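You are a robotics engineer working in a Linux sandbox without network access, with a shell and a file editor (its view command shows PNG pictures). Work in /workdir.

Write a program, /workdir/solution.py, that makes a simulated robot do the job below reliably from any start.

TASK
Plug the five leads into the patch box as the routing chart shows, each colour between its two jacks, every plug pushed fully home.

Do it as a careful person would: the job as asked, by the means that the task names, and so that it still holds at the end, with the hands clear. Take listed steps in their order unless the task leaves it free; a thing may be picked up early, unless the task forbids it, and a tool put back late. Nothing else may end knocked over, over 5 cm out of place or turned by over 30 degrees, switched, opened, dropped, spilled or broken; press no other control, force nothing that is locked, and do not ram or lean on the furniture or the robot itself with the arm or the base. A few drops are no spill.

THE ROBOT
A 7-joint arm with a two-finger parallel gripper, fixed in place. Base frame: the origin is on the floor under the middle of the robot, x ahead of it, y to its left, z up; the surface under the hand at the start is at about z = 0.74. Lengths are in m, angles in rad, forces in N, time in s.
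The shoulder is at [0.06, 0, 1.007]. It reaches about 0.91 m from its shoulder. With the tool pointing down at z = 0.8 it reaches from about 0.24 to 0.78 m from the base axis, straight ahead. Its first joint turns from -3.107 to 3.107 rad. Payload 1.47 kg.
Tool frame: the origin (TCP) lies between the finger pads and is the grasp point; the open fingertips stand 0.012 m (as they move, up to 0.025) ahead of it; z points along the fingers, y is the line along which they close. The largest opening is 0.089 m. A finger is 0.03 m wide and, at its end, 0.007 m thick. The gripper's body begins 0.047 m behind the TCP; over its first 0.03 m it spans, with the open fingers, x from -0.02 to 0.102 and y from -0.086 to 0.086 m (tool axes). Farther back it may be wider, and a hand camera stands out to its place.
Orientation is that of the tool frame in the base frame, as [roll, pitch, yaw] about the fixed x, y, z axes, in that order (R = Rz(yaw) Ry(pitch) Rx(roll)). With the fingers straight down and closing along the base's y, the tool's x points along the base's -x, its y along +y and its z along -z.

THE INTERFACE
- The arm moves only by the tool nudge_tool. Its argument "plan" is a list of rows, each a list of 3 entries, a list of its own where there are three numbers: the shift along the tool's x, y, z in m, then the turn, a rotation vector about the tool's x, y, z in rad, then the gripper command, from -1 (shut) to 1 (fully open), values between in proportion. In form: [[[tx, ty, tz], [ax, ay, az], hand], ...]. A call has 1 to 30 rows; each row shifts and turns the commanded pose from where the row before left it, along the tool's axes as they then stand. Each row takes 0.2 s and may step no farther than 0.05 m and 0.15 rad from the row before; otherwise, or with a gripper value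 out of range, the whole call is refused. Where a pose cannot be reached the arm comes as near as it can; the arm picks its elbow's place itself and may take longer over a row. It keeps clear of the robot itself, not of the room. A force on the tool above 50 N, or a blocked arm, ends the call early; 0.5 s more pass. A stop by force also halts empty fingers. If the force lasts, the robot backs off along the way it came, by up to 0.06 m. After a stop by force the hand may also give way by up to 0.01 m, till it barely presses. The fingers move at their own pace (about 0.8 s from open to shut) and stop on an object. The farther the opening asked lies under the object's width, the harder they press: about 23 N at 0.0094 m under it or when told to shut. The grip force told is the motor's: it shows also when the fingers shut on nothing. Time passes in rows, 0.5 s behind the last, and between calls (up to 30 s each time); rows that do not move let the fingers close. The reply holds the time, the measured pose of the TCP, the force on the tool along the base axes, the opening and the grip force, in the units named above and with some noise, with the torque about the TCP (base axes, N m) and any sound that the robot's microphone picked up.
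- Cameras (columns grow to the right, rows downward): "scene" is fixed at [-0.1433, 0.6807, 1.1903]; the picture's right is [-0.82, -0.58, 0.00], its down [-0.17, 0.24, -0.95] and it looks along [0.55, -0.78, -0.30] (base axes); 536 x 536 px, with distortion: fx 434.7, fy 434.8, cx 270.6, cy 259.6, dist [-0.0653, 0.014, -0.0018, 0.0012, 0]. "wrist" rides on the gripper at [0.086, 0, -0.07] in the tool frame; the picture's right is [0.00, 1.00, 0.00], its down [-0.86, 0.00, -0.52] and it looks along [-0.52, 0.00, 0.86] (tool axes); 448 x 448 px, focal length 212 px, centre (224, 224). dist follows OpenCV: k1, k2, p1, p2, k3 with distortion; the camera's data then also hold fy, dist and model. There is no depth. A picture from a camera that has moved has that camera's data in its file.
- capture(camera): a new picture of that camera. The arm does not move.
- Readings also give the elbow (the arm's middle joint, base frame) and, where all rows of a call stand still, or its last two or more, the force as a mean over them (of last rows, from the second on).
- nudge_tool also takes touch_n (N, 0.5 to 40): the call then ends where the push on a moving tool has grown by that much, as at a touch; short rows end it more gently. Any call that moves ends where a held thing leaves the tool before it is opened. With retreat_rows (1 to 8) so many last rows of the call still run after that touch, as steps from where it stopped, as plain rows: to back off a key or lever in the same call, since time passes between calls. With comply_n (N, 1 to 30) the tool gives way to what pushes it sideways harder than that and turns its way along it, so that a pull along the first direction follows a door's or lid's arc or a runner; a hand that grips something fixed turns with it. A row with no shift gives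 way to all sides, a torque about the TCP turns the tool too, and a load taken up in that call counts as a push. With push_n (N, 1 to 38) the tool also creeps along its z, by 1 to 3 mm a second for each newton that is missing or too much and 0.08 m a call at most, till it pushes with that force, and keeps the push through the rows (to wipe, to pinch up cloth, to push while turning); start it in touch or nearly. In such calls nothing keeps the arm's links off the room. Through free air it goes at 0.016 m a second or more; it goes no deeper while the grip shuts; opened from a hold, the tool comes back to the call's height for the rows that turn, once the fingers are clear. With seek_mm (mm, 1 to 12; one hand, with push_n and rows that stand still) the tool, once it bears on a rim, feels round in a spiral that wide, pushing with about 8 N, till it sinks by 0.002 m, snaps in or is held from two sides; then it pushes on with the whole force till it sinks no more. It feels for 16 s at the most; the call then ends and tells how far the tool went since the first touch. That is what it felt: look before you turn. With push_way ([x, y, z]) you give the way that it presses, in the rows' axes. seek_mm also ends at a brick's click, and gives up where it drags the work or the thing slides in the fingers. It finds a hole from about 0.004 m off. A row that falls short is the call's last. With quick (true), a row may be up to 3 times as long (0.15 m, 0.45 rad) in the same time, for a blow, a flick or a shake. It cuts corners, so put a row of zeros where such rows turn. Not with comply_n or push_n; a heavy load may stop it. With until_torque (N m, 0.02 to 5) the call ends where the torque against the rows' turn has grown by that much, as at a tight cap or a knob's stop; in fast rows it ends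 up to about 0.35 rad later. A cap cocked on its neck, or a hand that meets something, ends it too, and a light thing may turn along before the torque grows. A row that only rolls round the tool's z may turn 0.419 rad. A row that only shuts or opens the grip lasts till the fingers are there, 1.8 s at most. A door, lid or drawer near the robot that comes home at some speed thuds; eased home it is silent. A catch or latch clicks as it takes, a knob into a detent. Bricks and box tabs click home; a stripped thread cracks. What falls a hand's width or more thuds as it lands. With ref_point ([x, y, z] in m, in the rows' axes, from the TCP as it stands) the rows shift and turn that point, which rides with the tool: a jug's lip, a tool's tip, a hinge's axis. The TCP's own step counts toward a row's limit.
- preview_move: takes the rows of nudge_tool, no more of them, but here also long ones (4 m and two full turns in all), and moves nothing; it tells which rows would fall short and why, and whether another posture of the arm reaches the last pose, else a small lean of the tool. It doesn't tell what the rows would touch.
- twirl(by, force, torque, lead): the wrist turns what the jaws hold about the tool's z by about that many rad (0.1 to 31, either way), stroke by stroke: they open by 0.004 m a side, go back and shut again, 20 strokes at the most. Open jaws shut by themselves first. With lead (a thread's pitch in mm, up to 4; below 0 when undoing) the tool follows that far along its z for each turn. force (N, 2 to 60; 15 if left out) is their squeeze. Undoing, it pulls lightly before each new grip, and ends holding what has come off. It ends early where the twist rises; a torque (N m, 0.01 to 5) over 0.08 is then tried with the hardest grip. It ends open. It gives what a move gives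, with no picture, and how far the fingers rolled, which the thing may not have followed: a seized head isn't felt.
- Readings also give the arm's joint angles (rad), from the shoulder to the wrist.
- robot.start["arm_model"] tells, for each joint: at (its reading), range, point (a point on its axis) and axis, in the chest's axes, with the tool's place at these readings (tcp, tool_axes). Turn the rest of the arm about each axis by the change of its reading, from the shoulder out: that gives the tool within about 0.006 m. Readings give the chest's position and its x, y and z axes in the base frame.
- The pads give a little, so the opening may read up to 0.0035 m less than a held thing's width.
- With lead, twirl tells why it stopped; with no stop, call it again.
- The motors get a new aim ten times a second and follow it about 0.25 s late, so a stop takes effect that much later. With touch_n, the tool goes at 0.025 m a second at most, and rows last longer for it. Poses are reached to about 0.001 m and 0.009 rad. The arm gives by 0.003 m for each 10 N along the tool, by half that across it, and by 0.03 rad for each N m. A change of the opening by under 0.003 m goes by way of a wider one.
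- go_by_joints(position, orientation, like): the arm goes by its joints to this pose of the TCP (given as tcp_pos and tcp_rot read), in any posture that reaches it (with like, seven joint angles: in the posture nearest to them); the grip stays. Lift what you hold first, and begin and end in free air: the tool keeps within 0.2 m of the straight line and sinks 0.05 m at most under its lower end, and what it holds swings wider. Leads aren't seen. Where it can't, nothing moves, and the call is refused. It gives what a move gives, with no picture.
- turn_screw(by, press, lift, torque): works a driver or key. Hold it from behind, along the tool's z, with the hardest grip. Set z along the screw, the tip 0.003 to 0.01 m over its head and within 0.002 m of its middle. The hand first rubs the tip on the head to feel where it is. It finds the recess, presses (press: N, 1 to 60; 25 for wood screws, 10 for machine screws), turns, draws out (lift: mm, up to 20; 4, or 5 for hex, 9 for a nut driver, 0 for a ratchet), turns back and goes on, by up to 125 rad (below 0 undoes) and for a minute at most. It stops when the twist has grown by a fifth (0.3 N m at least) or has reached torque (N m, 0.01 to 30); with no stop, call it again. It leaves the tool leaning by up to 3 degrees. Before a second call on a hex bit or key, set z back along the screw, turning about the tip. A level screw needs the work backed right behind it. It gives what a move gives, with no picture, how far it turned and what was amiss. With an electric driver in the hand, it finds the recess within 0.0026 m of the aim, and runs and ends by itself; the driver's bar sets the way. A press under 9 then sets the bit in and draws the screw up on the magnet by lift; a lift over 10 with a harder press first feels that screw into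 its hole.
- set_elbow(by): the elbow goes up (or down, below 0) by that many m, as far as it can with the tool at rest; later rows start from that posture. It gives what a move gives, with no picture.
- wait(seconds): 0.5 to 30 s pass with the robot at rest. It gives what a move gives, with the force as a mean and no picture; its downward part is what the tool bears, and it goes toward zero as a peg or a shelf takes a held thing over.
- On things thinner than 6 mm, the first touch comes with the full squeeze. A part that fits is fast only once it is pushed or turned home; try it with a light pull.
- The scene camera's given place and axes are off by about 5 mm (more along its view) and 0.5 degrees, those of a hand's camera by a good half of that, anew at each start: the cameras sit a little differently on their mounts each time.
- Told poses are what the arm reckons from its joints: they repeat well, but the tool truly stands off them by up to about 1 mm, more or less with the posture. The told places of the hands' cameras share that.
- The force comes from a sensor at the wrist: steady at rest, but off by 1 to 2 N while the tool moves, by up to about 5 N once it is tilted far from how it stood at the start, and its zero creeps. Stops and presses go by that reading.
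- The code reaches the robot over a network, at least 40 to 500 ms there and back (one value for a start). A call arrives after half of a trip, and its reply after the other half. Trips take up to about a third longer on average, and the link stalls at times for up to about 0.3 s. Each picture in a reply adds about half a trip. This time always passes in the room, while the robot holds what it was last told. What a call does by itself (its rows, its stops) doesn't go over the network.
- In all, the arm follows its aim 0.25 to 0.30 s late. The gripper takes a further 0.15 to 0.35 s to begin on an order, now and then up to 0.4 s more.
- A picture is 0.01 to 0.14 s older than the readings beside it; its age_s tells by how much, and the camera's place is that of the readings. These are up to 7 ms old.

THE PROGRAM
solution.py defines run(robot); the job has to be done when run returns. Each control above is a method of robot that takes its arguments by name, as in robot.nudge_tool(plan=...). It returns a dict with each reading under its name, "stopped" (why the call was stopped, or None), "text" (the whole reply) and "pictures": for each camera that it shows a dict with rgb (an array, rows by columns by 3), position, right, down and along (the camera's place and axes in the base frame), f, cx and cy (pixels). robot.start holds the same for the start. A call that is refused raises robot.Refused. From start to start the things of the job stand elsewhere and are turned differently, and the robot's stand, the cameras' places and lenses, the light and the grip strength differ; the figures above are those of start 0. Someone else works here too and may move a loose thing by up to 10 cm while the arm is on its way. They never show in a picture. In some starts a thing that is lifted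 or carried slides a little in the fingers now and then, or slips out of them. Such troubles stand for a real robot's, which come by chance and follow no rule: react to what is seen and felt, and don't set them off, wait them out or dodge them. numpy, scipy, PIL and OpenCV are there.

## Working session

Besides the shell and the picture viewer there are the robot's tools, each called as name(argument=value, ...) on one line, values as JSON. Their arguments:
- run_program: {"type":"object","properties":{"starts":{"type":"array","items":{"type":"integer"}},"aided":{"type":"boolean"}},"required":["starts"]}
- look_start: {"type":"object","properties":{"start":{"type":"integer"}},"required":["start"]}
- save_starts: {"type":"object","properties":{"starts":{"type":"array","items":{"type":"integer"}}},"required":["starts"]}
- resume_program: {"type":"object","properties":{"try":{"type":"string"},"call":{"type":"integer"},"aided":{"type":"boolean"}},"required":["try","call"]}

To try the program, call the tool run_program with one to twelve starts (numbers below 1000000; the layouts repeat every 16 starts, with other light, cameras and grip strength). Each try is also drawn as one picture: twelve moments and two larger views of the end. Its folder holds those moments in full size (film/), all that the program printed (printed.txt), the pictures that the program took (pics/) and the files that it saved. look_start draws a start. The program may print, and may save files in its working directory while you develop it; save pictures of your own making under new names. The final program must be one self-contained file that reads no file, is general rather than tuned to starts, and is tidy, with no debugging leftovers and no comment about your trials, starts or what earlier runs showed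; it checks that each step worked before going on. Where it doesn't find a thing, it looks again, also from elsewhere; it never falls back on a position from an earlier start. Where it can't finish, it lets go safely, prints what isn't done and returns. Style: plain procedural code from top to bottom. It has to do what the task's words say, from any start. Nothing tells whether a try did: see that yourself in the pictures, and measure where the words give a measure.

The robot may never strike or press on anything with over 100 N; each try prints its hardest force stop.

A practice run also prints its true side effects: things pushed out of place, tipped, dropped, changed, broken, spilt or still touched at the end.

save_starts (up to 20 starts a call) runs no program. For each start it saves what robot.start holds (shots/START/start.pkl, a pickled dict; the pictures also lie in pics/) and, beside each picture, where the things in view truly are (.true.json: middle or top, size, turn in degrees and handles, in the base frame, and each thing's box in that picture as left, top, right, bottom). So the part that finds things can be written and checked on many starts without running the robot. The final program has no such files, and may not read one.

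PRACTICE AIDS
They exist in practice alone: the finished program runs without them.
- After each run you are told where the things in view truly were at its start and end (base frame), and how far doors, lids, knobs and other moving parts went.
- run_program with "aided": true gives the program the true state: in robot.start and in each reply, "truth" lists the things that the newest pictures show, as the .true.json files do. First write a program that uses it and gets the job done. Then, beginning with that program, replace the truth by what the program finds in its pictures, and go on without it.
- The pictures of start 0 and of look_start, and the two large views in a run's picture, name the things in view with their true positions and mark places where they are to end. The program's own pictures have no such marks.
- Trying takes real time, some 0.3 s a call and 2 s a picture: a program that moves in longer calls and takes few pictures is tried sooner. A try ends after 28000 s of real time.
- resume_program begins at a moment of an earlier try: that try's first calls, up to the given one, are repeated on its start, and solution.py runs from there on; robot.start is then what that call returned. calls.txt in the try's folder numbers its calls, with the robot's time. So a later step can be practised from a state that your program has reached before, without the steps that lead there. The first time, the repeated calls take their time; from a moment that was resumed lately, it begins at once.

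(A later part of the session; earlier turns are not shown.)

```bash
cd /workdir && cat dev/survey.py dev/tail.py dev/res.py dev/jams.py dev/x1.py dev/x2.py dev/x3.py; cat dev/x1.txt
```

```text
# ---------------------------------------------------------------- getting to know the desk

def look_down_at(job, point, height, heading):
    """A picture from a height over the table, with the point well clear of the fingers; None if out of reach."""
    for lift in np.arange(0, 0.25, 0.03):
        rise = height + lift
        forward = CAMERA_BACK - 0.25 * (rise + 0.07)
        target = within_reach(np.append(point[:2], job.table + rise) + forward * ahead(heading))
        if clearance(job, target, tool_axes(heading)) > 0.02 and travel(job, target, heading):
            return look(job)
    return None


def note_desk(job, view):
    """Adds the bare wood in a view to the desk's outline; the wall stands at the desk's right end."""
    grid = ground(job.table, 0.01)
    wood = cv2.morphologyEx((sample(view, bare_wood(view), grid) > 0.5).astype(np.uint8), cv2.MORPH_OPEN, np.ones((3, 3)))
    _, labels, stats, _ = cv2.connectedComponentsWithStats(wood)
    seen = grid[(labels > 0) & (stats[labels, cv2.CC_STAT_AREA] > 60)][:, :2]
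    if len(seen):
        job.desk = cv2.convexHull(np.vstack([job.desk, seen]).astype(np.float32)).reshape(-1, 2)
        job.wall = float(job.desk[:, 1].min())
    return grid, wood


def locate_box(job):
    """Looks down on the desk, from further places if need be, till the whole box shows; returns that view."""
    places = [(0.36, -0.06, 0.15), (0.34, 0.1, 0.2), (0.42, -0.05, 0.25), (0.3, -0.1, 0.0), (0.33, 0.22, 0.1)]
    best = (None, 0.0, None)
    for x, y, pitch in places:
        place = np.array([x, y, job.table + 0.48])
        travel(job, place, polar(place)[1] + 0.3, pitch)
        view = look(job)
        job.wood = view.wood
        note_desk(job, view)
        best = max(best, (*spot_box(view, job.table), view), key=lambda found: found[1])
        if best[1] > 0.68:
            break
    if best[1] < 0.45:
        raise Stuck("the patch box was not found")
    job.box = best[0]
    return best[2]


def locate_chart(job):
    for x, y, turn, pitch in [(0.42, -0.04, 0.3, 0.55), (0.34, -0.1, 0.5, 0.6), (0.4, 0.0, 0.1, 0.75),
                              (0.36, 0.1, 0.15, 0.6), (0.4, -0.15, 0.4, 0.45), (0.3, 0.0, 0.3, 0.5)]:
        place = np.array([x, y, job.table + 0.43])
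        travel(job, place, polar(place)[1] + turn, pitch)
        reading = read_chart(look(job), job.table)
        if reading:
            job.chart, routing = reading
            job.routing = job.routing or routing
            return
    raise Stuck("the routing chart could not be read")


def feel_table(job, view):
    """Touches a bare spot of the desk with the fingertips, for its height; tells whether it was felt."""
    grid, wood = note_desk(job, view)
    room = cv2.distanceTransform(wood, cv2.DIST_L2, 5) * 0.01
    radius, bearing = polar(grid)
    worth = np.minimum(room, 0.06) + np.minimum(block_gap(job.box, BOX_BLOCKS, grid), 0.08) - 0.03 * np.abs(bearing)
    worth -= np.abs(radius - np.clip(radius, 0.27, 0.5))
    spot = grid[np.unravel_index(np.argmax(worth), worth.shape)]
    job.opening = PLUG_OPENING
    if not travel(job, spot + 0.16 * UP, polar(spot)[1] + 0.3):
        return False
    felt = slide(job, spot + (FINGERTIP + 0.016) * UP, step=0.02) and not feel(job, spot + (FINGERTIP - 0.02) * UP, 0.0012)
    if felt:
        job.table = job.box.origin[2] = job.chart.origin[2] = job.pos[2] - FINGERTIP
    note('table', z=job.table)
    slide(job, spot + 0.14 * UP)
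    return felt


def measure_box(job):
    """Fits the box's place and the camera's mount to close views of the jacks."""
    job.opening = FULL_OPENING
    views = []
    for number, (depth, left, height, turn) in enumerate([
            (-0.03, 0.0, 0.15, 0.5), (-0.05, -0.06, 0.125, 0.25), (-0.04, -0.14, 0.13, 0.0), (0.0, -0.15, 0.15, 1.0),
            (-0.04, -0.08, 0.14, 0.7), (-0.06, -0.1, 0.17, 0.2)]):
        place = within_reach(from_frame(job.box, [depth, left, height]))
        if travel(job, place, max(job.box.heading + turn, polar(place)[1])):
            views.append(look(job))
        if number >= 3 and views:
            box, mount, agreeing = fit_box(views, job.box, job.mount, MOUNT_DOUBT / (20 if job.filled else 1), 0.018)
            if agreeing >= max(12 - len(job.filled), 5):
                job.box, job.mount = box, mount
                return True
    return False


def empty_jacks(job, colour):
    return [jack for jack in job.routing[colour] if jack not in job.filled]


def note_plugs(job, view):
    """Brings the list of loose plugs up to date with what a view shows."""
    for colour in COLOURS:
        seen = [pose for pose, _ in find_plugs(job, view, colour)]
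        unseen = [pose for pose in job.loose[colour] if not in_plain_view(view, pose[:3])
                  and all(np.linalg.norm(pose[:3] - other[:3]) > 0.025 for other in seen)]
        job.loose[colour] = (seen + unseen)[:len(empty_jacks(job, colour))]


def in_plain_view(view, point):
    column, row = project(view, point)
    return 25 < column < view.rgb.shape[1] - 25 and 20 < row < FINGER_ROW - 10


def search(job, colours, further=False):
    """Looks over the desk till all loose plugs of these colours are known, and notes which lead lies on which."""
    job.opening = PLUG_OPENING
    for colour in colours:
        job.loose[colour] = []
    for number, place in enumerate(SEARCH_PLACES):
        view = look_down_at(job, place, 0.34 if further else 0.25, polar(place)[1] + (1.5 if further else 0.5))
        if view:
            note_desk(job, view)
            note_plugs(job, view)
            for pair, clearness in crossings(job, view).items():
                job.crossed[pair] = max(job.crossed.get(pair, 0.0), clearness)
        missing = [colour for colour in colours if len(job.loose[colour]) < len(empty_jacks(job, colour))]
        if not missing and (number >= 2 or len(colours) == 1):
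            return


def get_bearings(job):
    """Finds the desk, the box and the chart, and reads the routing."""
    for _ in range(3):
        unwind(job)
        view = locate_box(job)
        locate_chart(job)
        job.felt = job.felt or feel_table(job, view)
        if job.felt and measure_box(job):
            job.lost = False
            return
    raise Stuck("the jacks were not found" if job.felt else "the desk was not felt")


def new_job(robot):
    job = SimpleNamespace(
        robot=robot, reading=robot.start, opening=FULL_OPENING, snaps=0, mount=np.zeros(6), wood=None,
        table=ROUGH_TABLE, felt=False, lost=True, desk=np.zeros((0, 2)), wall=AREA_Y[0], room=None,
        box=None, chart=None, routing={}, filled=set(), snapped=set(), gaps={}, blocked={}, jammed=None,
        loose={colour: [] for colour in COLOURS}, crossed={}, caught=set(), shunned=[],
        setbacks=dict.fromkeys(COLOURS, 0), misses=dict.fromkeys(COLOURS, 0),
        taken=None, widths=PLUG_WIDTHS, grip_above=GRIP_ABOVE)
    job.pos, job.axes = measured(job)
    return job


import pickle, traceback
LOG, DEV = [], SimpleNamespace(job=None, out=None, calls=0, pics=0)
def _fmt(v):
    if isinstance(v, np.ndarray): return str(np.round(v, 4).tolist())
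    if isinstance(v, (float, np.floating)): return '%.4f' % v
    if isinstance(v, (tuple, list)): return '(' + ', '.join(_fmt(x) for x in v) + ')'
    return str(v)
def note(kind, **kw):
    LOG.append(dict(kind=kind, **kw))
    DEV.out.write('%5.0fs c%d p%d %s %s\n' % (DEV.job.reading['time'], DEV.calls, DEV.pics, kind, ' '.join('%s=%s' % (k, _fmt(v)) for k, v in kw.items()))); DEV.out.flush()
_run, _new_job = run, new_job
def new_job(robot):
    DEV.job = _new_job(robot); return DEV.job
def run(robot):
    DEV.out = open('out.txt', 'w')
    class R:
        start = robot.start
        Refused = robot.Refused
        def capture(self, camera):
            r = robot.capture(camera=camera); j = DEV.job; DEV.calls += 1; DEV.pics += 1
            import sys
            LOG.append({'kind': 'pic', 'n': DEV.pics, 'call': DEV.calls, 'by': sys._getframe(2).f_code.co_name, 'pic': r['pictures'][camera], 'truth': r.get('truth'), 'mount': j.mount, 'wood': j.wood, 'box': j.box, 'chart': j.chart, 'filled': set(j.filled), 'table': j.table, 'cmd': (j.pos, j.axes),
                        'reading': {k: v for k, v in j.reading.items() if k not in ('pictures', 'truth')}}); return r
        def nudge_tool(self, **kw):
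            r = robot.nudge_tool(**kw); DEV.calls += 1
            LOG.append({'kind': 'move', 'call': DEV.calls, 'opts': {k: v for k, v in kw.items() if k != 'plan'}, 'rows': len(kw['plan']), 'reading': {k: v for k, v in r.items() if k not in ('pictures', 'truth')}})
            if r['stopped'] and 'as much as was asked' not in r['stopped']: note('STOP', pos=r['tcp_pos'], why=r['stopped'][:150])
            if 'out of reach' in r['text']: note('SHORT', pos=r['tcp_pos'], why=r['text'].partition('as the arm can')[2][:130].replace('\n', ' '))
            if 'heard' in r['text'] and 'snap' not in r['text']: note('sound', what=r['text'].partition('heard')[2][:60].replace('\n', ' '))
            return r
        def __getattr__(self, name):
            DEV.calls += 1; return getattr(robot, name)
    try:
        _run(R())
    except Exception:
        DEV.out.write(traceback.format_exc()); print('CRASH')
    finally:
        DEV.job.robot = None; DEV.job.reading = None
        pickle.dump((LOG, DEV.job), open('log.pkl', 'wb')); DEV.out.close()


def restore(robot, run, call):
    L, old = pickle.load(open('/workdir/runs/%s/log.pkl' % run, 'rb'))
    job = new_job(robot)
    e = [e for e in L if e['kind'] == 'pic' and e['call'] <= call + 1][-1]
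    for k in ('mount', 'wood', 'box', 'chart', 'table'): setattr(job, k, e[k])
    job.filled = set(e['filled']); job.snapped = set(e['filled']); job.routing, job.desk, job.wall, job.felt, job.lost = old.routing, old.desk, old.wall, True, False
    job.opening = PLUG_OPENING
    return job


_plain_push, _plain_hole = push_home, find_hole
def push_home(job, home, free, snaps):
    if not hasattr(DEV, 'rng'): DEV.rng = np.random.default_rng(int(abs(job.pos @ [1e4, 1e5, 1e6])))
    into = ahead(job.box.heading)
    if job.snaps == snaps and (home - job.pos) @ into > 0.005 and DEV.rng.random() < 0.45:
        note('FAKEJAM', short=(home - job.pos) @ into); ease(job); return
    return _plain_push(job, home, free, snaps)
import os
def _run(robot):
    run, call, colour = open('/workdir/dev/x1.txt').read().split()
    job = restore(robot, run, int(call))
    search(job, [colour])
    for _ in range(6):
        if not empty_jacks(job, colour): break
        note('step', step=(colour, empty_jacks(job, colour)[0]))
        if do_step(job, colour): break
        job.misses[colour] += 1; note('FAILED', step=colour)
    look(job)
def _run(robot):
    run, call, colour, tier = open('/workdir/dev/x1.txt').read().split()
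    job = restore(robot, run, int(call))
    L, old = pickle.load(open('/workdir/runs/%s/log.pkl' % run, 'rb'))
    e = [e for e in L if e['kind'] == 'pic' and e['call'] <= int(call) + 1][-1]
    job.pos, job.axes = e['cmd']; job.opening = 0.0; job.reading = dict(e['reading'])
    job.room = np.full(ground(job.table, ROOM_CELL).shape[:2], 0.1); job.taken = np.array([0.35, 0.4, 0.7466, 1.6, 0])
    jack = job.routing[colour][int(tier)]
    note('step', step=(colour, jack))
    insert(job, jack, job.pos)
    check_jack(job, colour, jack)
    search(job, [c for c in COLOURS if empty_jacks(job, c)])
    plug_all(job)
    finish(job)
def _run(robot):
    run, call, colour, tier = open('/workdir/dev/x1.txt').read().split()
    job = restore(robot, run, int(call))
    L, old = pickle.load(open('/workdir/runs/%s/log.pkl' % run, 'rb'))
    e = [e for e in L if e['kind'] == 'pic' and e['call'] <= int(call)][-1]
    job.opening = 0.0
    jack = job.routing[colour][int(tier)]
    note('step', step=(colour, jack))
    home = e['cmd'][0] + (ENTRY_GAP + PIN_LENGTH) * ahead(job.box.heading)
    push_home(job, home, np.array(e['reading']['ft_force']), 0)
    let_go(job)
    look_at_jack(job, colour, jack)
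030_start360 54 orange 0
```

```bash
cd /workdir && cat dev/show.py dev/joints.py dev/brief.py; python3 dev/joints.py 035_start376 440 480
```

```text
import pickle,sys,numpy as np
L,job=pickle.load(open(f'/workdir/runs/{sys.argv[1]}/log.pkl','rb'))
a,b=int(sys.argv[2]),int(sys.argv[3])
for e in L:
    if e['kind']=='move' and a<=e['call']<=b:
        r=e['reading']; t=r['text']
        print(e['call'],'t%.0f'%r['time'],'n',e['rows'],e['opts'] or '','p',r['tcp_pos'],'r',r['tcp_rot'],'F',r['ft_force'],'w',r['gripper_width'],'j7',r['joint angles'][6],(r['stopped'] or '')[:40], t.partition('heard')[2][:20].strip())
    if e['kind']=='pic' and a<=e['call']<=b: print(e['call'],'pic',e['n'],e['by'])
import pickle,sys,numpy as np
L,job=pickle.load(open(f'/workdir/runs/{sys.argv[1]}/log.pkl','rb'))
a,b=int(sys.argv[2]),int(sys.argv[3])
for e in L:
    if e['kind']=='move' and a<=e['call']<=b:
        r=e['reading']
        print(e['call'],'n',e['rows'],'p',r['tcp_pos'],'j',r['joint angles'],'el',r['elbow'])
    if e['kind']=='pic' and a<=e['call']<=b: print(e['call'],'pic',e['n'],e['by'])
import sys,re,glob
quiet=len(sys.argv)>2
for d in sorted(glob.glob('/workdir/runs/'+sys.argv[1]+'*')):
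    out=[]; line=''; nseek=0
    for l in open(d+'/out.txt'):
        l=l.rstrip(); m=re.match(r'\s*(\d+)s c(\d+) p(\d+) (\S+) (.*)',l)
        if not m: line+='\n  !! '+l[:200]; continue
        t,c,p,k,rest=m.groups()
        g=lambda n:(re.search(n+r'=(\[[^\]]*\]|\([^)]*\)|\S+)',rest) or [0,''])[1]
        mm=lambda n:'%.1f'%(1e3*float(g(n))) if g(n)!='None' else 'NONE'
        if k=='step': out.append(line); line='%ss c%s p%s %s'%(t,c,p,rest[6:-1].replace(' ',''))
        elif k=='stock':
            if float(g('score'))<0.62: line+=' LOWSTOCK'+g('score')
        elif k=='lowered':
            if float(g('above'))>0.002: line+=' LOW'+mm('above')
        elif k=='table': line+=' table '+g('z')
        elif k=='choose':
            if g('effort')!='0': line+=' EFFORT'+g('effort')
        elif k=='take': line+=' take%.2f'%float(g('flat_score'))
        elif k=='grip':
            if abs(float(g('above')))>0.001 or not 0.012<float(g('width'))<0.0135: line+=' GRIP a%s w%s'%(mm('above'),mm('width'))
        elif k=='spot': line+=' spot%s r%s%s'%(str([round(x,2) for x in eval(g('local'))]).replace(' ',''),g('room')[:5],' TW' if g('twisted')=='True' else '')
        elif k=='boxcheck': line+=' box%s+%s'%(g('agreeing'),g('plugs'))
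        elif k=='inhand':
            line+=(' HAND' if abs(float(g('slid')))>0.004 or abs(float(g('tilt')))>4 else ' h')+'%.0f/%.0f'%(1e3*float(g('slid')),float(g('tilt')))
        elif k in('push1','seek'): line+=' %s %s'%(k,mm('short')); nseek+=k=='seek'
        elif k=='push2': line+=' p2(%s s%s %.0fN)'%(mm('short'),g('snaps'),float(g('force')))
        elif k=='seated': line+=' seat'+mm('gap')
        elif k=='STOP' and 'it sank' in rest: pass
        else: line+='\n      c%s p%s %s %s'%(c,p,k,rest[:150])
    out.append(line)
    print('==',d.split('/')[-1],'end %ss c%s p%s seeks %d'%(t,c,p,nseek),open(d+'/printed.txt').read().strip()[:150].replace('\n',' | '))
    for o in out:
        if not quiet or re.search(r'[A-Z]{4}|!!|sound',o): print(o)
440 n 18 p [0.2752, -0.0446, 0.7846] j [0.082, -0.52, -0.436, 3.101, -0.391, 0.564, -2.709] el [-0.042, -0.031, 1.285]
441 n 5 p [0.2929, -0.0514, 0.7855] j [0.129, -0.426, -0.466, 3.032, -0.354, 0.541, -2.731] el [-0.0148, -0.0341, 1.293]
442 n 1 p [0.2929, -0.0514, 0.7855] j [0.127, -0.428, -0.466, 3.032, -0.356, 0.541, -2.731] el [-0.015, -0.0332, 1.293]
443 n 1 p [0.2924, -0.0509, 0.7852] j [0.127, -0.428, -0.466, 3.033, -0.356, 0.539, -2.73] el [-0.015, -0.0332, 1.293]
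444 n 3 p [0.2923, -0.0512, 0.805] j [0.117, -0.532, -0.445, 3.021, -0.353, 0.656, -2.726] el [-0.045, -0.0349, 1.283]
445 n 3 p [0.2922, -0.051, 0.8652] j [0.122, -0.756, -0.387, 2.939, -0.311, 0.958, -2.723] el [-0.102, -0.04, 1.2529]
446 n 3 p [0.2976, -0.0542, 0.8652] j [0.12, -0.742, -0.387, 2.936, -0.321, 0.934, -2.719] el [-0.0988, -0.039, 1.256]
447 pic 105 look_at_jack
448 n 5 p [0.2706, -0.043, 0.8858] j [0.271, -0.998, -0.489, 2.958, -0.449, 1.162, -2.957] el [-0.146, -0.083, 1.205]
449 pic 106 look_at_jack
450 n 8 p [0.3162, -0.0624, 0.8853] j [0.229, -0.709, -0.478, 2.834, -0.368, 0.993, -2.274] el [-0.0861, -0.0589, 1.26]
451 pic 107 look_at_jack
452 n 9 p [0.3118, -0.0083, 0.8901] j [0.501, -0.81, -0.538, 2.854, -0.443, 1.066, -2.908] el [-0.0859, -0.1099, 1.2418]
453 pic 108 measure_box
454 n 4 p [0.2695, -0.0559, 0.8646] j [0.25, -0.967, -0.588, 2.991, -0.534, 1.093, -2.833] el [-0.1429, -0.0821, 1.209]
455 pic 109 measure_box
456 n 30 p [0.2592, -0.105, 0.8682] j [-0.677, -0.822, 0.218, 2.985, 0.195, 0.977, 0.466] el [-0.0731, 0.122, 1.244]
457 n 19 p [0.2472, -0.1335, 0.8694] j [-0.935, -0.822, 0.358, 2.964, 0.309, 0.991, 2.684] el [-0.033, 0.1569, 1.243]
458 n 3 p [0.2484, -0.1332, 0.8698] j [-0.934, -0.82, 0.36, 2.962, 0.311, 0.991, 2.684] el [-0.0321, 0.1559, 1.2429]
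459 pic 110 measure_box
460 n 10 p [0.2822, -0.158, 0.8908] j [-0.773, -0.621, 0.159, 2.815, 0.115, 0.942, 1.831] el [-0.0259, 0.0961, 1.2761]
461 pic 111 measure_box
462 n 10 p [0.2995, -0.0549, 0.866] j [-0.789, -0.812, 0.621, 2.913, 0.52, 1.002, 2.913] el [-0.048, 0.152, 1.24]
463 pic 112 look_at_jack
464 n 5 p [0.2718, -0.0434, 0.886] j [-0.648, -0.983, 0.471, 2.957, 0.422, 1.148, 2.592] el [-0.099, 0.15, 1.2091]
465 pic 113 look_at_jack
466 n 8 p [0.3059, -0.0578, 0.8866] j [-0.885, -0.855, 0.66, 2.848, 0.548, 1.1, 3.06] el [-0.038, 0.1711, 1.2299]
467 n 4 p [0.3057, -0.0578, 0.8866] j [-0.885, -0.855, 0.658, 2.848, 0.548, 1.1, 3.06] el [-0.0379, 0.1699, 1.23]
468 n 4 p [0.3057, -0.0577, 0.8866] j [-0.885, -0.855, 0.658, 2.848, 0.548, 1.1, 3.06] el [-0.0379, 0.1699, 1.23]
469 pic 114 look_at_jack
470 n 30 p [0.3057, -0.0577, 0.8866] j [-0.885, -0.855, 0.658, 2.848, 0.548, 1.1, 3.06] el [-0.0379, 0.1699, 1.23]
471 n 30 p [0.3057, -0.0577, 0.8866] j [-0.885, -0.855, 0.658, 2.848, 0.548, 1.1, 3.06] el [-0.0379, 0.1699, 1.23]
472 n 30 p [0.3057, -0.0578, 0.8866] j [-0.885, -0.855, 0.658, 2.848, 0.548, 1.1, 3.06] el [-0.0379, 0.1699, 1.23]
473 n 1 p [0.3057, -0.0578, 0.8866] j [-0.885, -0.855, 0.658, 2.848, 0.548, 1.1, 3.06] el [-0.0379, 0.1699, 1.23]
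474 n 3 p [0.3057, -0.0577, 0.8866] j [-0.885, -0.855, 0.658, 2.848, 0.548, 1.1, 3.06] el [-0.0379, 0.1699, 1.23]
475 n 4 p [0.3057, -0.0577, 0.8866] j [-0.885, -0.855, 0.658, 2.848, 0.548, 1.1, 3.06] el [-0.0379, 0.1699, 1.23]
476 n 4 p [0.2994, -0.0551, 0.8656] j [-0.874, -0.846, 0.7, 2.902, 0.595, 1.04, 2.85] el [-0.0381, 0.1699, 1.231]
477 pic 115 look_at_jack
478 n 5 p [0.272, -0.0429, 0.8855] j [-0.696, -1.009, 0.525, 2.957, 0.475, 1.166, 2.552] el [-0.0948, 0.164, 1.2018]
479 pic 116 look_at_jack
480 n 8 p [0.307, -0.0577, 0.886] j [-0.887, -0.853, 0.665, 2.848, 0.552, 1.093, 3.056] el [-0.037, 0.1701, 1.2311]
```

```bash
cd /workdir && python3 - <<'E'
import pickle
L,job=pickle.load(open('runs/035_start376/log.pkl','rb'))
print(job.box)
for e in L:
    if e['kind']=='move' and 462<=e['call']<=476:
        print(e['call'], e['reading']['text'][:420].replace('\n',' | '));print()
E
grep -n "" runs/035_start376/out.txt | sed -n '/c44[0-9] /,/c50[0-9] /p' | cut -c1-220 | head -60
```

```text
namespace(origin=array([ 0.340076  , -0.02024771,  0.74      ]), heading=np.float64(-0.39893846894723706))
462 time: 1091.7 | tcp_pos: [0.2995, -0.0549, 0.866] | tcp_rot: [-3.138, 0.001, 2.742] | ft_force: [0.5, 0.0, -0.7] | torque: [0.0, 0.08, 0.03] | gripper_width: 0.0888 | finger_force: 0.1 | joint angles: [-0.789, -0.812, 0.621, 2.913, 0.52, 1.002, 2.913] | elbow: [-0.048, 0.152, 1.24] | joints allow a turn about the tool's z of: [0.175, -6.283] | chest position: [0.0001, 0.0, 1.0072] | chest axes: [[1.0, 0.0, 0.0], [0.0, 1.0, 0.0], [0.0, 0.0,

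464 time: 1093.6 | tcp_pos: [0.2718, -0.0434, 0.886] | tcp_rot: [-3.14, 0.0, 3.136] | ft_force: [0.3, -0.4, -0.8] | torque: [0.06, 0.05, 0.02] | gripper_width: 0.0888 | finger_force: 0.0 | joint angles: [-0.648, -0.983, 0.471, 2.957, 0.422, 1.148, 2.592] | elbow: [-0.099, 0.15, 1.2091] | joints allow a turn about the tool's z of: [0.349, -6.283] | chest position: [0.0001, 0.0, 1.0072] | chest axes: [[1.0, 0.0, 0.0], [0.0, 1.0, 0.0], [0.0, 0.0

466 time: 1095.8 | tcp_pos: [0.3059, -0.0578, 0.8866] | tcp_rot: [3.14, -0.002, 2.538] | ft_force: [0.7, 0.0, -0.7] | torque: [0.0, 0.11, 0.03] | gripper_width: 0.0888 | finger_force: 0.1 | joint angles: [-0.885, -0.855, 0.66, 2.848, 0.548, 1.1, 3.06] | elbow: [-0.038, 0.1711, 1.2299] | out of reach, approached as far as the arm can: row 6 (row 6: the arm would meet the robot's body; short by 0.008 m and 0.122 rad) | joints allow a turn abo

467 time: 1096.8 | tcp_pos: [0.3057, -0.0578, 0.8866] | tcp_rot: [3.14, 0.0, 2.539] | ft_force: [0.5, 0.0, -0.5] | torque: [0.01, 0.08, 0.02] | gripper_width: 0.0888 | finger_force: 0.1 | joint angles: [-0.885, -0.855, 0.658, 2.848, 0.548, 1.1, 3.06] | elbow: [-0.0379, 0.1699, 1.23] | out of reach, approached as far as the arm can: row 2 (row 2: the arm would meet the robot's body; short by 0.006 m and 0.087 rad) | joints allow a turn about

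468 time: 1097.9 | tcp_pos: [0.3057, -0.0577, 0.8866] | tcp_rot: [3.14, 0.0, 2.539] | ft_force: [0.4, 0.0, -0.6] | torque: [0.01, 0.07, 0.02] | gripper_width: 0.0888 | finger_force: 0.1 | joint angles: [-0.885, -0.855, 0.658, 2.848, 0.548, 1.1, 3.06] | elbow: [-0.0379, 0.1699, 1.23] | out of reach, approached as far as the arm can: row 2 (row 2: the arm would meet the robot's body; short by 0.006 m and 0.087 rad) | joints allow a turn about

470 time: 1099.6 | tcp_pos: [0.3057, -0.0577, 0.8866] | tcp_rot: [3.14, 0.0, 2.539] | ft_force: [0.5, 0.0, -0.7] | torque: [0.0, 0.07, 0.02] | gripper_width: 0.0224 | finger_force: 0.0 | joint angles: [-0.885, -0.855, 0.658, 2.848, 0.548, 1.1, 3.06] | elbow: [-0.0379, 0.1699, 1.23] | out of reach, approached as far as the arm can: row 1 (row 1: the arm would meet the robot's body; short by 0.005 m and 0.0 rad) | joints allow a turn about th

471 time: 1100.5 | tcp_pos: [0.3057, -0.0577, 0.8866] | tcp_rot: [3.14, 0.0, 2.539] | ft_force: [0.6, 0.2, -0.7] | torque: [-0.02, 0.08, 0.02] | gripper_width: 0.0224 | finger_force: 0.0 | joint angles: [-0.885, -0.855, 0.658, 2.848, 0.548, 1.1, 3.06] | elbow: [-0.0379, 0.1699, 1.23] | out of reach, approached as far as the arm can: row 1 (row 1: the arm would meet the robot's body; short by 0.006 m and 0.0 rad) | joints allow a turn about 

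472 time: 1101.5 | tcp_pos: [0.3057, -0.0578, 0.8866] | tcp_rot: [3.14, 0.0, 2.539] | ft_force: [0.5, 0.0, -0.8] | torque: [0.0, 0.07, 0.02] | gripper_width: 0.0224 | finger_force: 0.1 | joint angles: [-0.885, -0.855, 0.658, 2.848, 0.548, 1.1, 3.06] | elbow: [-0.0379, 0.1699, 1.23] | out of reach, approached as far as the arm can: row 1 (row 1: the arm would meet the robot's body; short by 0.006 m and 0.0 rad) | joints allow a turn about th

473 time: 1102.3 | tcp_pos: [0.3057, -0.0578, 0.8866] | tcp_rot: [3.14, 0.0, 2.539] | ft_force: [0.6, 0.0, -0.6] | mean force: [0.55, 0.08, -0.62] | torque: [0.01, 0.09, 0.03] | gripper_width: 0.0224 | finger_force: 0.2 | joint angles: [-0.885, -0.855, 0.658, 2.848, 0.548, 1.1, 3.06] | elbow: [-0.0379, 0.1699, 1.23] | joints allow a turn about the tool's z of: [0.0, -6.283] | chest position: [0.0001, 0.0, 1.0072] | chest axes: [[1.0, 0.0, 0.0],

474 time: 1103.2 | tcp_pos: [0.3057, -0.0577, 0.8866] | tcp_rot: [3.14, 0.0, 2.539] | ft_force: [0.5, 0.0, -0.9] | torque: [0.01, 0.07, 0.02] | gripper_width: 0.0224 | finger_force: 0.1 | joint angles: [-0.885, -0.855, 0.658, 2.848, 0.548, 1.1, 3.06] | elbow: [-0.0379, 0.1699, 1.23] | out of reach, approached as far as the arm can: row 1 (row 1: the arm would meet the robot's body; short by 0.007 m and 0.0 rad) | joints allow a turn about t

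475 time: 1104.1 | tcp_pos: [0.3057, -0.0577, 0.8866] | tcp_rot: [3.14, 0.0, 2.539] | ft_force: [0.5, 0.1, -0.8] | torque: [-0.01, 0.08, 0.03] | gripper_width: 0.0224 | finger_force: 0.1 | joint angles: [-0.885, -0.855, 0.658, 2.848, 0.548, 1.1, 3.06] | elbow: [-0.0379, 0.1699, 1.23] | out of reach, approached as far as the arm can: row 1 (row 1: the arm would meet the robot's body; short by 0.015 m and 0.0 rad) | joints allow a turn about 

476 time: 1105.6 | tcp_pos: [0.2994, -0.0551, 0.8656] | tcp_rot: [3.142, -0.002, 2.737] | ft_force: [0.2, 0.6, -1.1] | torque: [-0.09, 0.03, 0.03] | gripper_width: 0.0224 | finger_force: 0.1 | joint angles: [-0.874, -0.846, 0.7, 2.902, 0.595, 1.04, 2.85] | elbow: [-0.0381, 0.1699, 1.231] | joints allow a turn about the tool's z of: [0.0, -6.283] | chest position: [0.0001, 0.0, 1.0072] | chest axes: [[1.0, 0.0, 0.0], [0.0, 1.0, 0.0], [0.0, 0.0

164: 1054s c440 p104 push1 short=0.0252
165: 1054s c441 p104 STOP pos=(0.2929, -0.0514, 0.7855) why=stopped in row 5: it sank and bears again, or is held from two sides; the commanded pose is now the measured one
166: 1058s c441 p104 seek short=0.0062
167: 1058s c441 p104 FAKEJAM short=0.0062
168: 1059s c442 p104 NOSNAP jack=(0, 4)
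169: 1064s c447 p105 seated jack=(0, 4) gap=0.0075
170: 1066s c449 p106 seated jack=(0, 4) gap=0.0075
171: 1068s c451 p107 seated jack=(0, 4) gap=0.0080
172: 1092s c463 p112 seated jack=(0, 4) gap=0.0070
173: 1094s c465 p113 seated jack=(0, 4) gap=0.0075
174: 1094s c466 p113 SHORT pos=(0.3059, -0.0578, 0.8866) why=: row 6 (row 6: the arm would meet the robot's body; short by 0.008 m and 0.122 rad) joints allow a turn about the tool's z of: [0
175: 1096s c467 p113 SHORT pos=(0.3057, -0.0578, 0.8866) why=: row 2 (row 2: the arm would meet the robot's body; short by 0.006 m and 0.087 rad) joints allow a turn about the tool's z of: [0
176: 1097s c468 p113 SHORT pos=(0.3057, -0.0577, 0.8866) why=: row 2 (row 2: the arm would meet the robot's body; short by 0.006 m and 0.087 rad) joints allow a turn about the tool's z of: [0
177: 1098s c469 p114 seated jack=(0, 4) gap=0.0070
178: 1098s c469 p114 UNPLUG jack=(0, 4)
179: 1098s c470 p114 SHORT pos=(0.3057, -0.0577, 0.8866) why=: row 1 (row 1: the arm would meet the robot's body; short by 0.005 m and 0.0 rad) joints allow a turn about the tool's z of: [0.0
180: 1100s c471 p114 SHORT pos=(0.3057, -0.0577, 0.8866) why=: row 1 (row 1: the arm would meet the robot's body; short by 0.006 m and 0.0 rad) joints allow a turn about the tool's z of: [0.0
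181: 1100s c472 p114 SHORT pos=(0.3057, -0.0578, 0.8866) why=: row 1 (row 1: the arm would meet the robot's body; short by 0.006 m and 0.0 rad) joints allow a turn about the tool's z of: [0.0
182: 1102s c472 p114 grip above=0.1009 width=0.0224
183: 1102s c474 p114 SHORT pos=(0.3057, -0.0577, 0.8866) why=: row 1 (row 1: the arm would meet the robot's body; short by 0.007 m and 0.0 rad) joints allow a turn about the tool's z of: [0.0
184: 1103s c475 p114 SHORT pos=(0.3057, -0.0577, 0.8866) why=: row 1 (row 1: the arm would meet the robot's body; short by 0.015 m and 0.0 rad) joints allow a turn about the tool's z of: [0.0
185: 1106s c477 p115 seated jack=(0, 4) gap=0.0070
186: 1108s c479 p116 seated jack=(0, 4) gap=0.0070
187: 1108s c480 p116 SHORT pos=(0.3070, -0.0577, 0.8860) why=: row 6 (row 6: the arm would meet the robot's body; short by 0.008 m and 0.122 rad) joints allow a turn about the tool's z of: [0
188: 1110s c481 p116 SHORT pos=(0.3070, -0.0577, 0.8861) why=: row 2 (row 2: the arm would meet the robot's body; short by 0.006 m and 0.105 rad) joints allow a turn about the tool's z of: [0
189: 1111s c482 p116 SHORT pos=(0.3070, -0.0577, 0.8861) why=: row 2 (row 2: the arm would meet the robot's body; short by 0.006 m and 0.105 rad) joints allow a turn about the tool's z of: [0
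190: 1112s c483 p117 seated jack=(0, 4) gap=0.0075
191: 1112s c483 p117 step step=(yellow, (1, 6))
192: 1118s c487 p118 stock score=0.8217 shift=[0.0014, -0.0054, 0.0] turn=-0.0164
193: 1128s c490 p119 choose effort=0 known=[0.285, -0.365, 0.7465, -1.4071, 0.0] plugs=((0.0466, [0.2792, -0.3547, 0.7465, 5.1651, 0.0]))
194: 1132s c493 p120 take colour=yellow first=[0.2792, -0.3547, 0.7465, 5.1651, 0.0] free=[0.2793, -0.3543, 0.7474, 5.1628, -0.0345] free_score=0.8926 flat=[0.2795, -0.3542, 0.7465, 5.1732, 0.0] flat_score=0.8777
195: 1137s c495 p120 lowered above=0.0000
196: 1138s c496 p120 grip above=0.0000 width=0.0128
197: 1138s c497 p121 ASIDE side=-1.0000
198: 1168s c502 p122 boxcheck agreeing=3 plugs=3 shift=[-0.0014, 0.0003, 0.0] turn=-0.0009
```

```bash
cd /workdir && ls runs | tail -45 | tr '\n' ' '; echo; for d in runs/02[89]* runs/03*; do n=$(grep -c SHORT $d/out.txt 2>/dev/null); [ "$n" != "0" ] && echo $d $n; done; grep -h SHORT runs/02[89]*/out.txt runs/03[0-4]*/out.txt | cut -c1-190 | head -40
```

```text
025_start299 025_start300 025_start301 025_start302 025_start303 025_start310 026_start321 026_start323 026_start327 026_start328 026_start329 026_start331 026_start333 026_start335 027_start299 028_start342 028_start347 028_start349 028_start350 029_start352 029_start353 029_start354 029_start355 029_start356 029_start357 029_start358 029_start359 030_start360 030_start361 030_start362 030_start363 030_start364 030_start365 030_start366 030_start367 031_start366 032_start366 033_start363 034_start360 035_start368 035_start371 035_start376 035_start379 035_start381 035_start382 
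runs/029_start353 3
runs/030_start366 9
runs/035_start371 12
runs/035_start376 55
runs/035_start381 3
  209s c82 p20 SHORT pos=(0.4365, 0.4152, 1.3139) why=: row 5 (row 5: joint 1 at its end (1 is at the shoulder); short by 0.021 m and 0.035 rad) joints allow a turn about the tool's z 
  210s c83 p20 SHORT pos=(0.4331, 0.4192, 1.3150) why=: row 1 (row 1: joint 1 at its end (1 is at the shoulder); short by 0.004 m and 0.0 rad) joints allow a turn about the tool's z of
  211s c84 p20 SHORT pos=(0.4292, 0.4235, 1.3146) why=: row 1 (row 1: joint 1 at its end (1 is at the shoulder); short by 0.003 m and 0.0 rad) joints allow a turn about the tool's z of
 1091s c453 p98 SHORT pos=(0.3508, 0.4038, 1.1749) why=: row 9 (row 9: joint 1 at its end (1 is at the shoulder); short by 0.011 m and 0.035 rad) joints allow a turn about the tool's z 
 1094s c454 p98 SHORT pos=(0.3508, 0.4038, 1.1766) why=: row 1 (row 1: joint 1 at its end (1 is at the shoulder); short by 0.005 m and 0.017 rad) joints allow a turn about the tool's z 
 1094s c455 p98 SHORT pos=(0.3514, 0.4032, 1.1788) why=: row 1 (row 1: joint 1 at its end (1 is at the shoulder); short by 0.004 m and 0.017 rad) joints allow a turn about the tool's z 
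 1720s c699 p136 SHORT pos=(0.3489, 0.4043, 1.1726) why=: row 9 (row 9: joint 1 at its end (1 is at the shoulder); short by 0.014 m and 0.052 rad) joints allow a turn about the tool's z 
 1722s c700 p136 SHORT pos=(0.3486, 0.4024, 1.1789) why=: row 2 (row 2: joint 1 at its end (1 is at the shoulder); short by 0.009 m and 0.035 rad) joints allow a turn about the tool's z 
 1723s c701 p136 SHORT pos=(0.3491, 0.4016, 1.1811) why=: row 1 (row 1: joint 1 at its end (1 is at the shoulder); short by 0.003 m and 0.017 rad) joints allow a turn about the tool's z 
 2263s c907 p173 SHORT pos=(0.3503, 0.4047, 1.1714) why=: row 9 (row 9: joint 1 at its end (1 is at the shoulder); short by 0.015 m and 0.052 rad) joints allow a turn about the tool's z 
 2266s c908 p173 SHORT pos=(0.3499, 0.4039, 1.1750) why=: row 1 (row 1: joint 1 at its end (1 is at the shoulder); short by 0.006 m and 0.017 rad) joints allow a turn about the tool's z 
 2266s c909 p173 SHORT pos=(0.3500, 0.4027, 1.1801) why=: row 2 (row 2: joint 1 at its end (1 is at the shoulder); short by 0.008 m and 0.035 rad) joints allow a turn about the tool's z 
```

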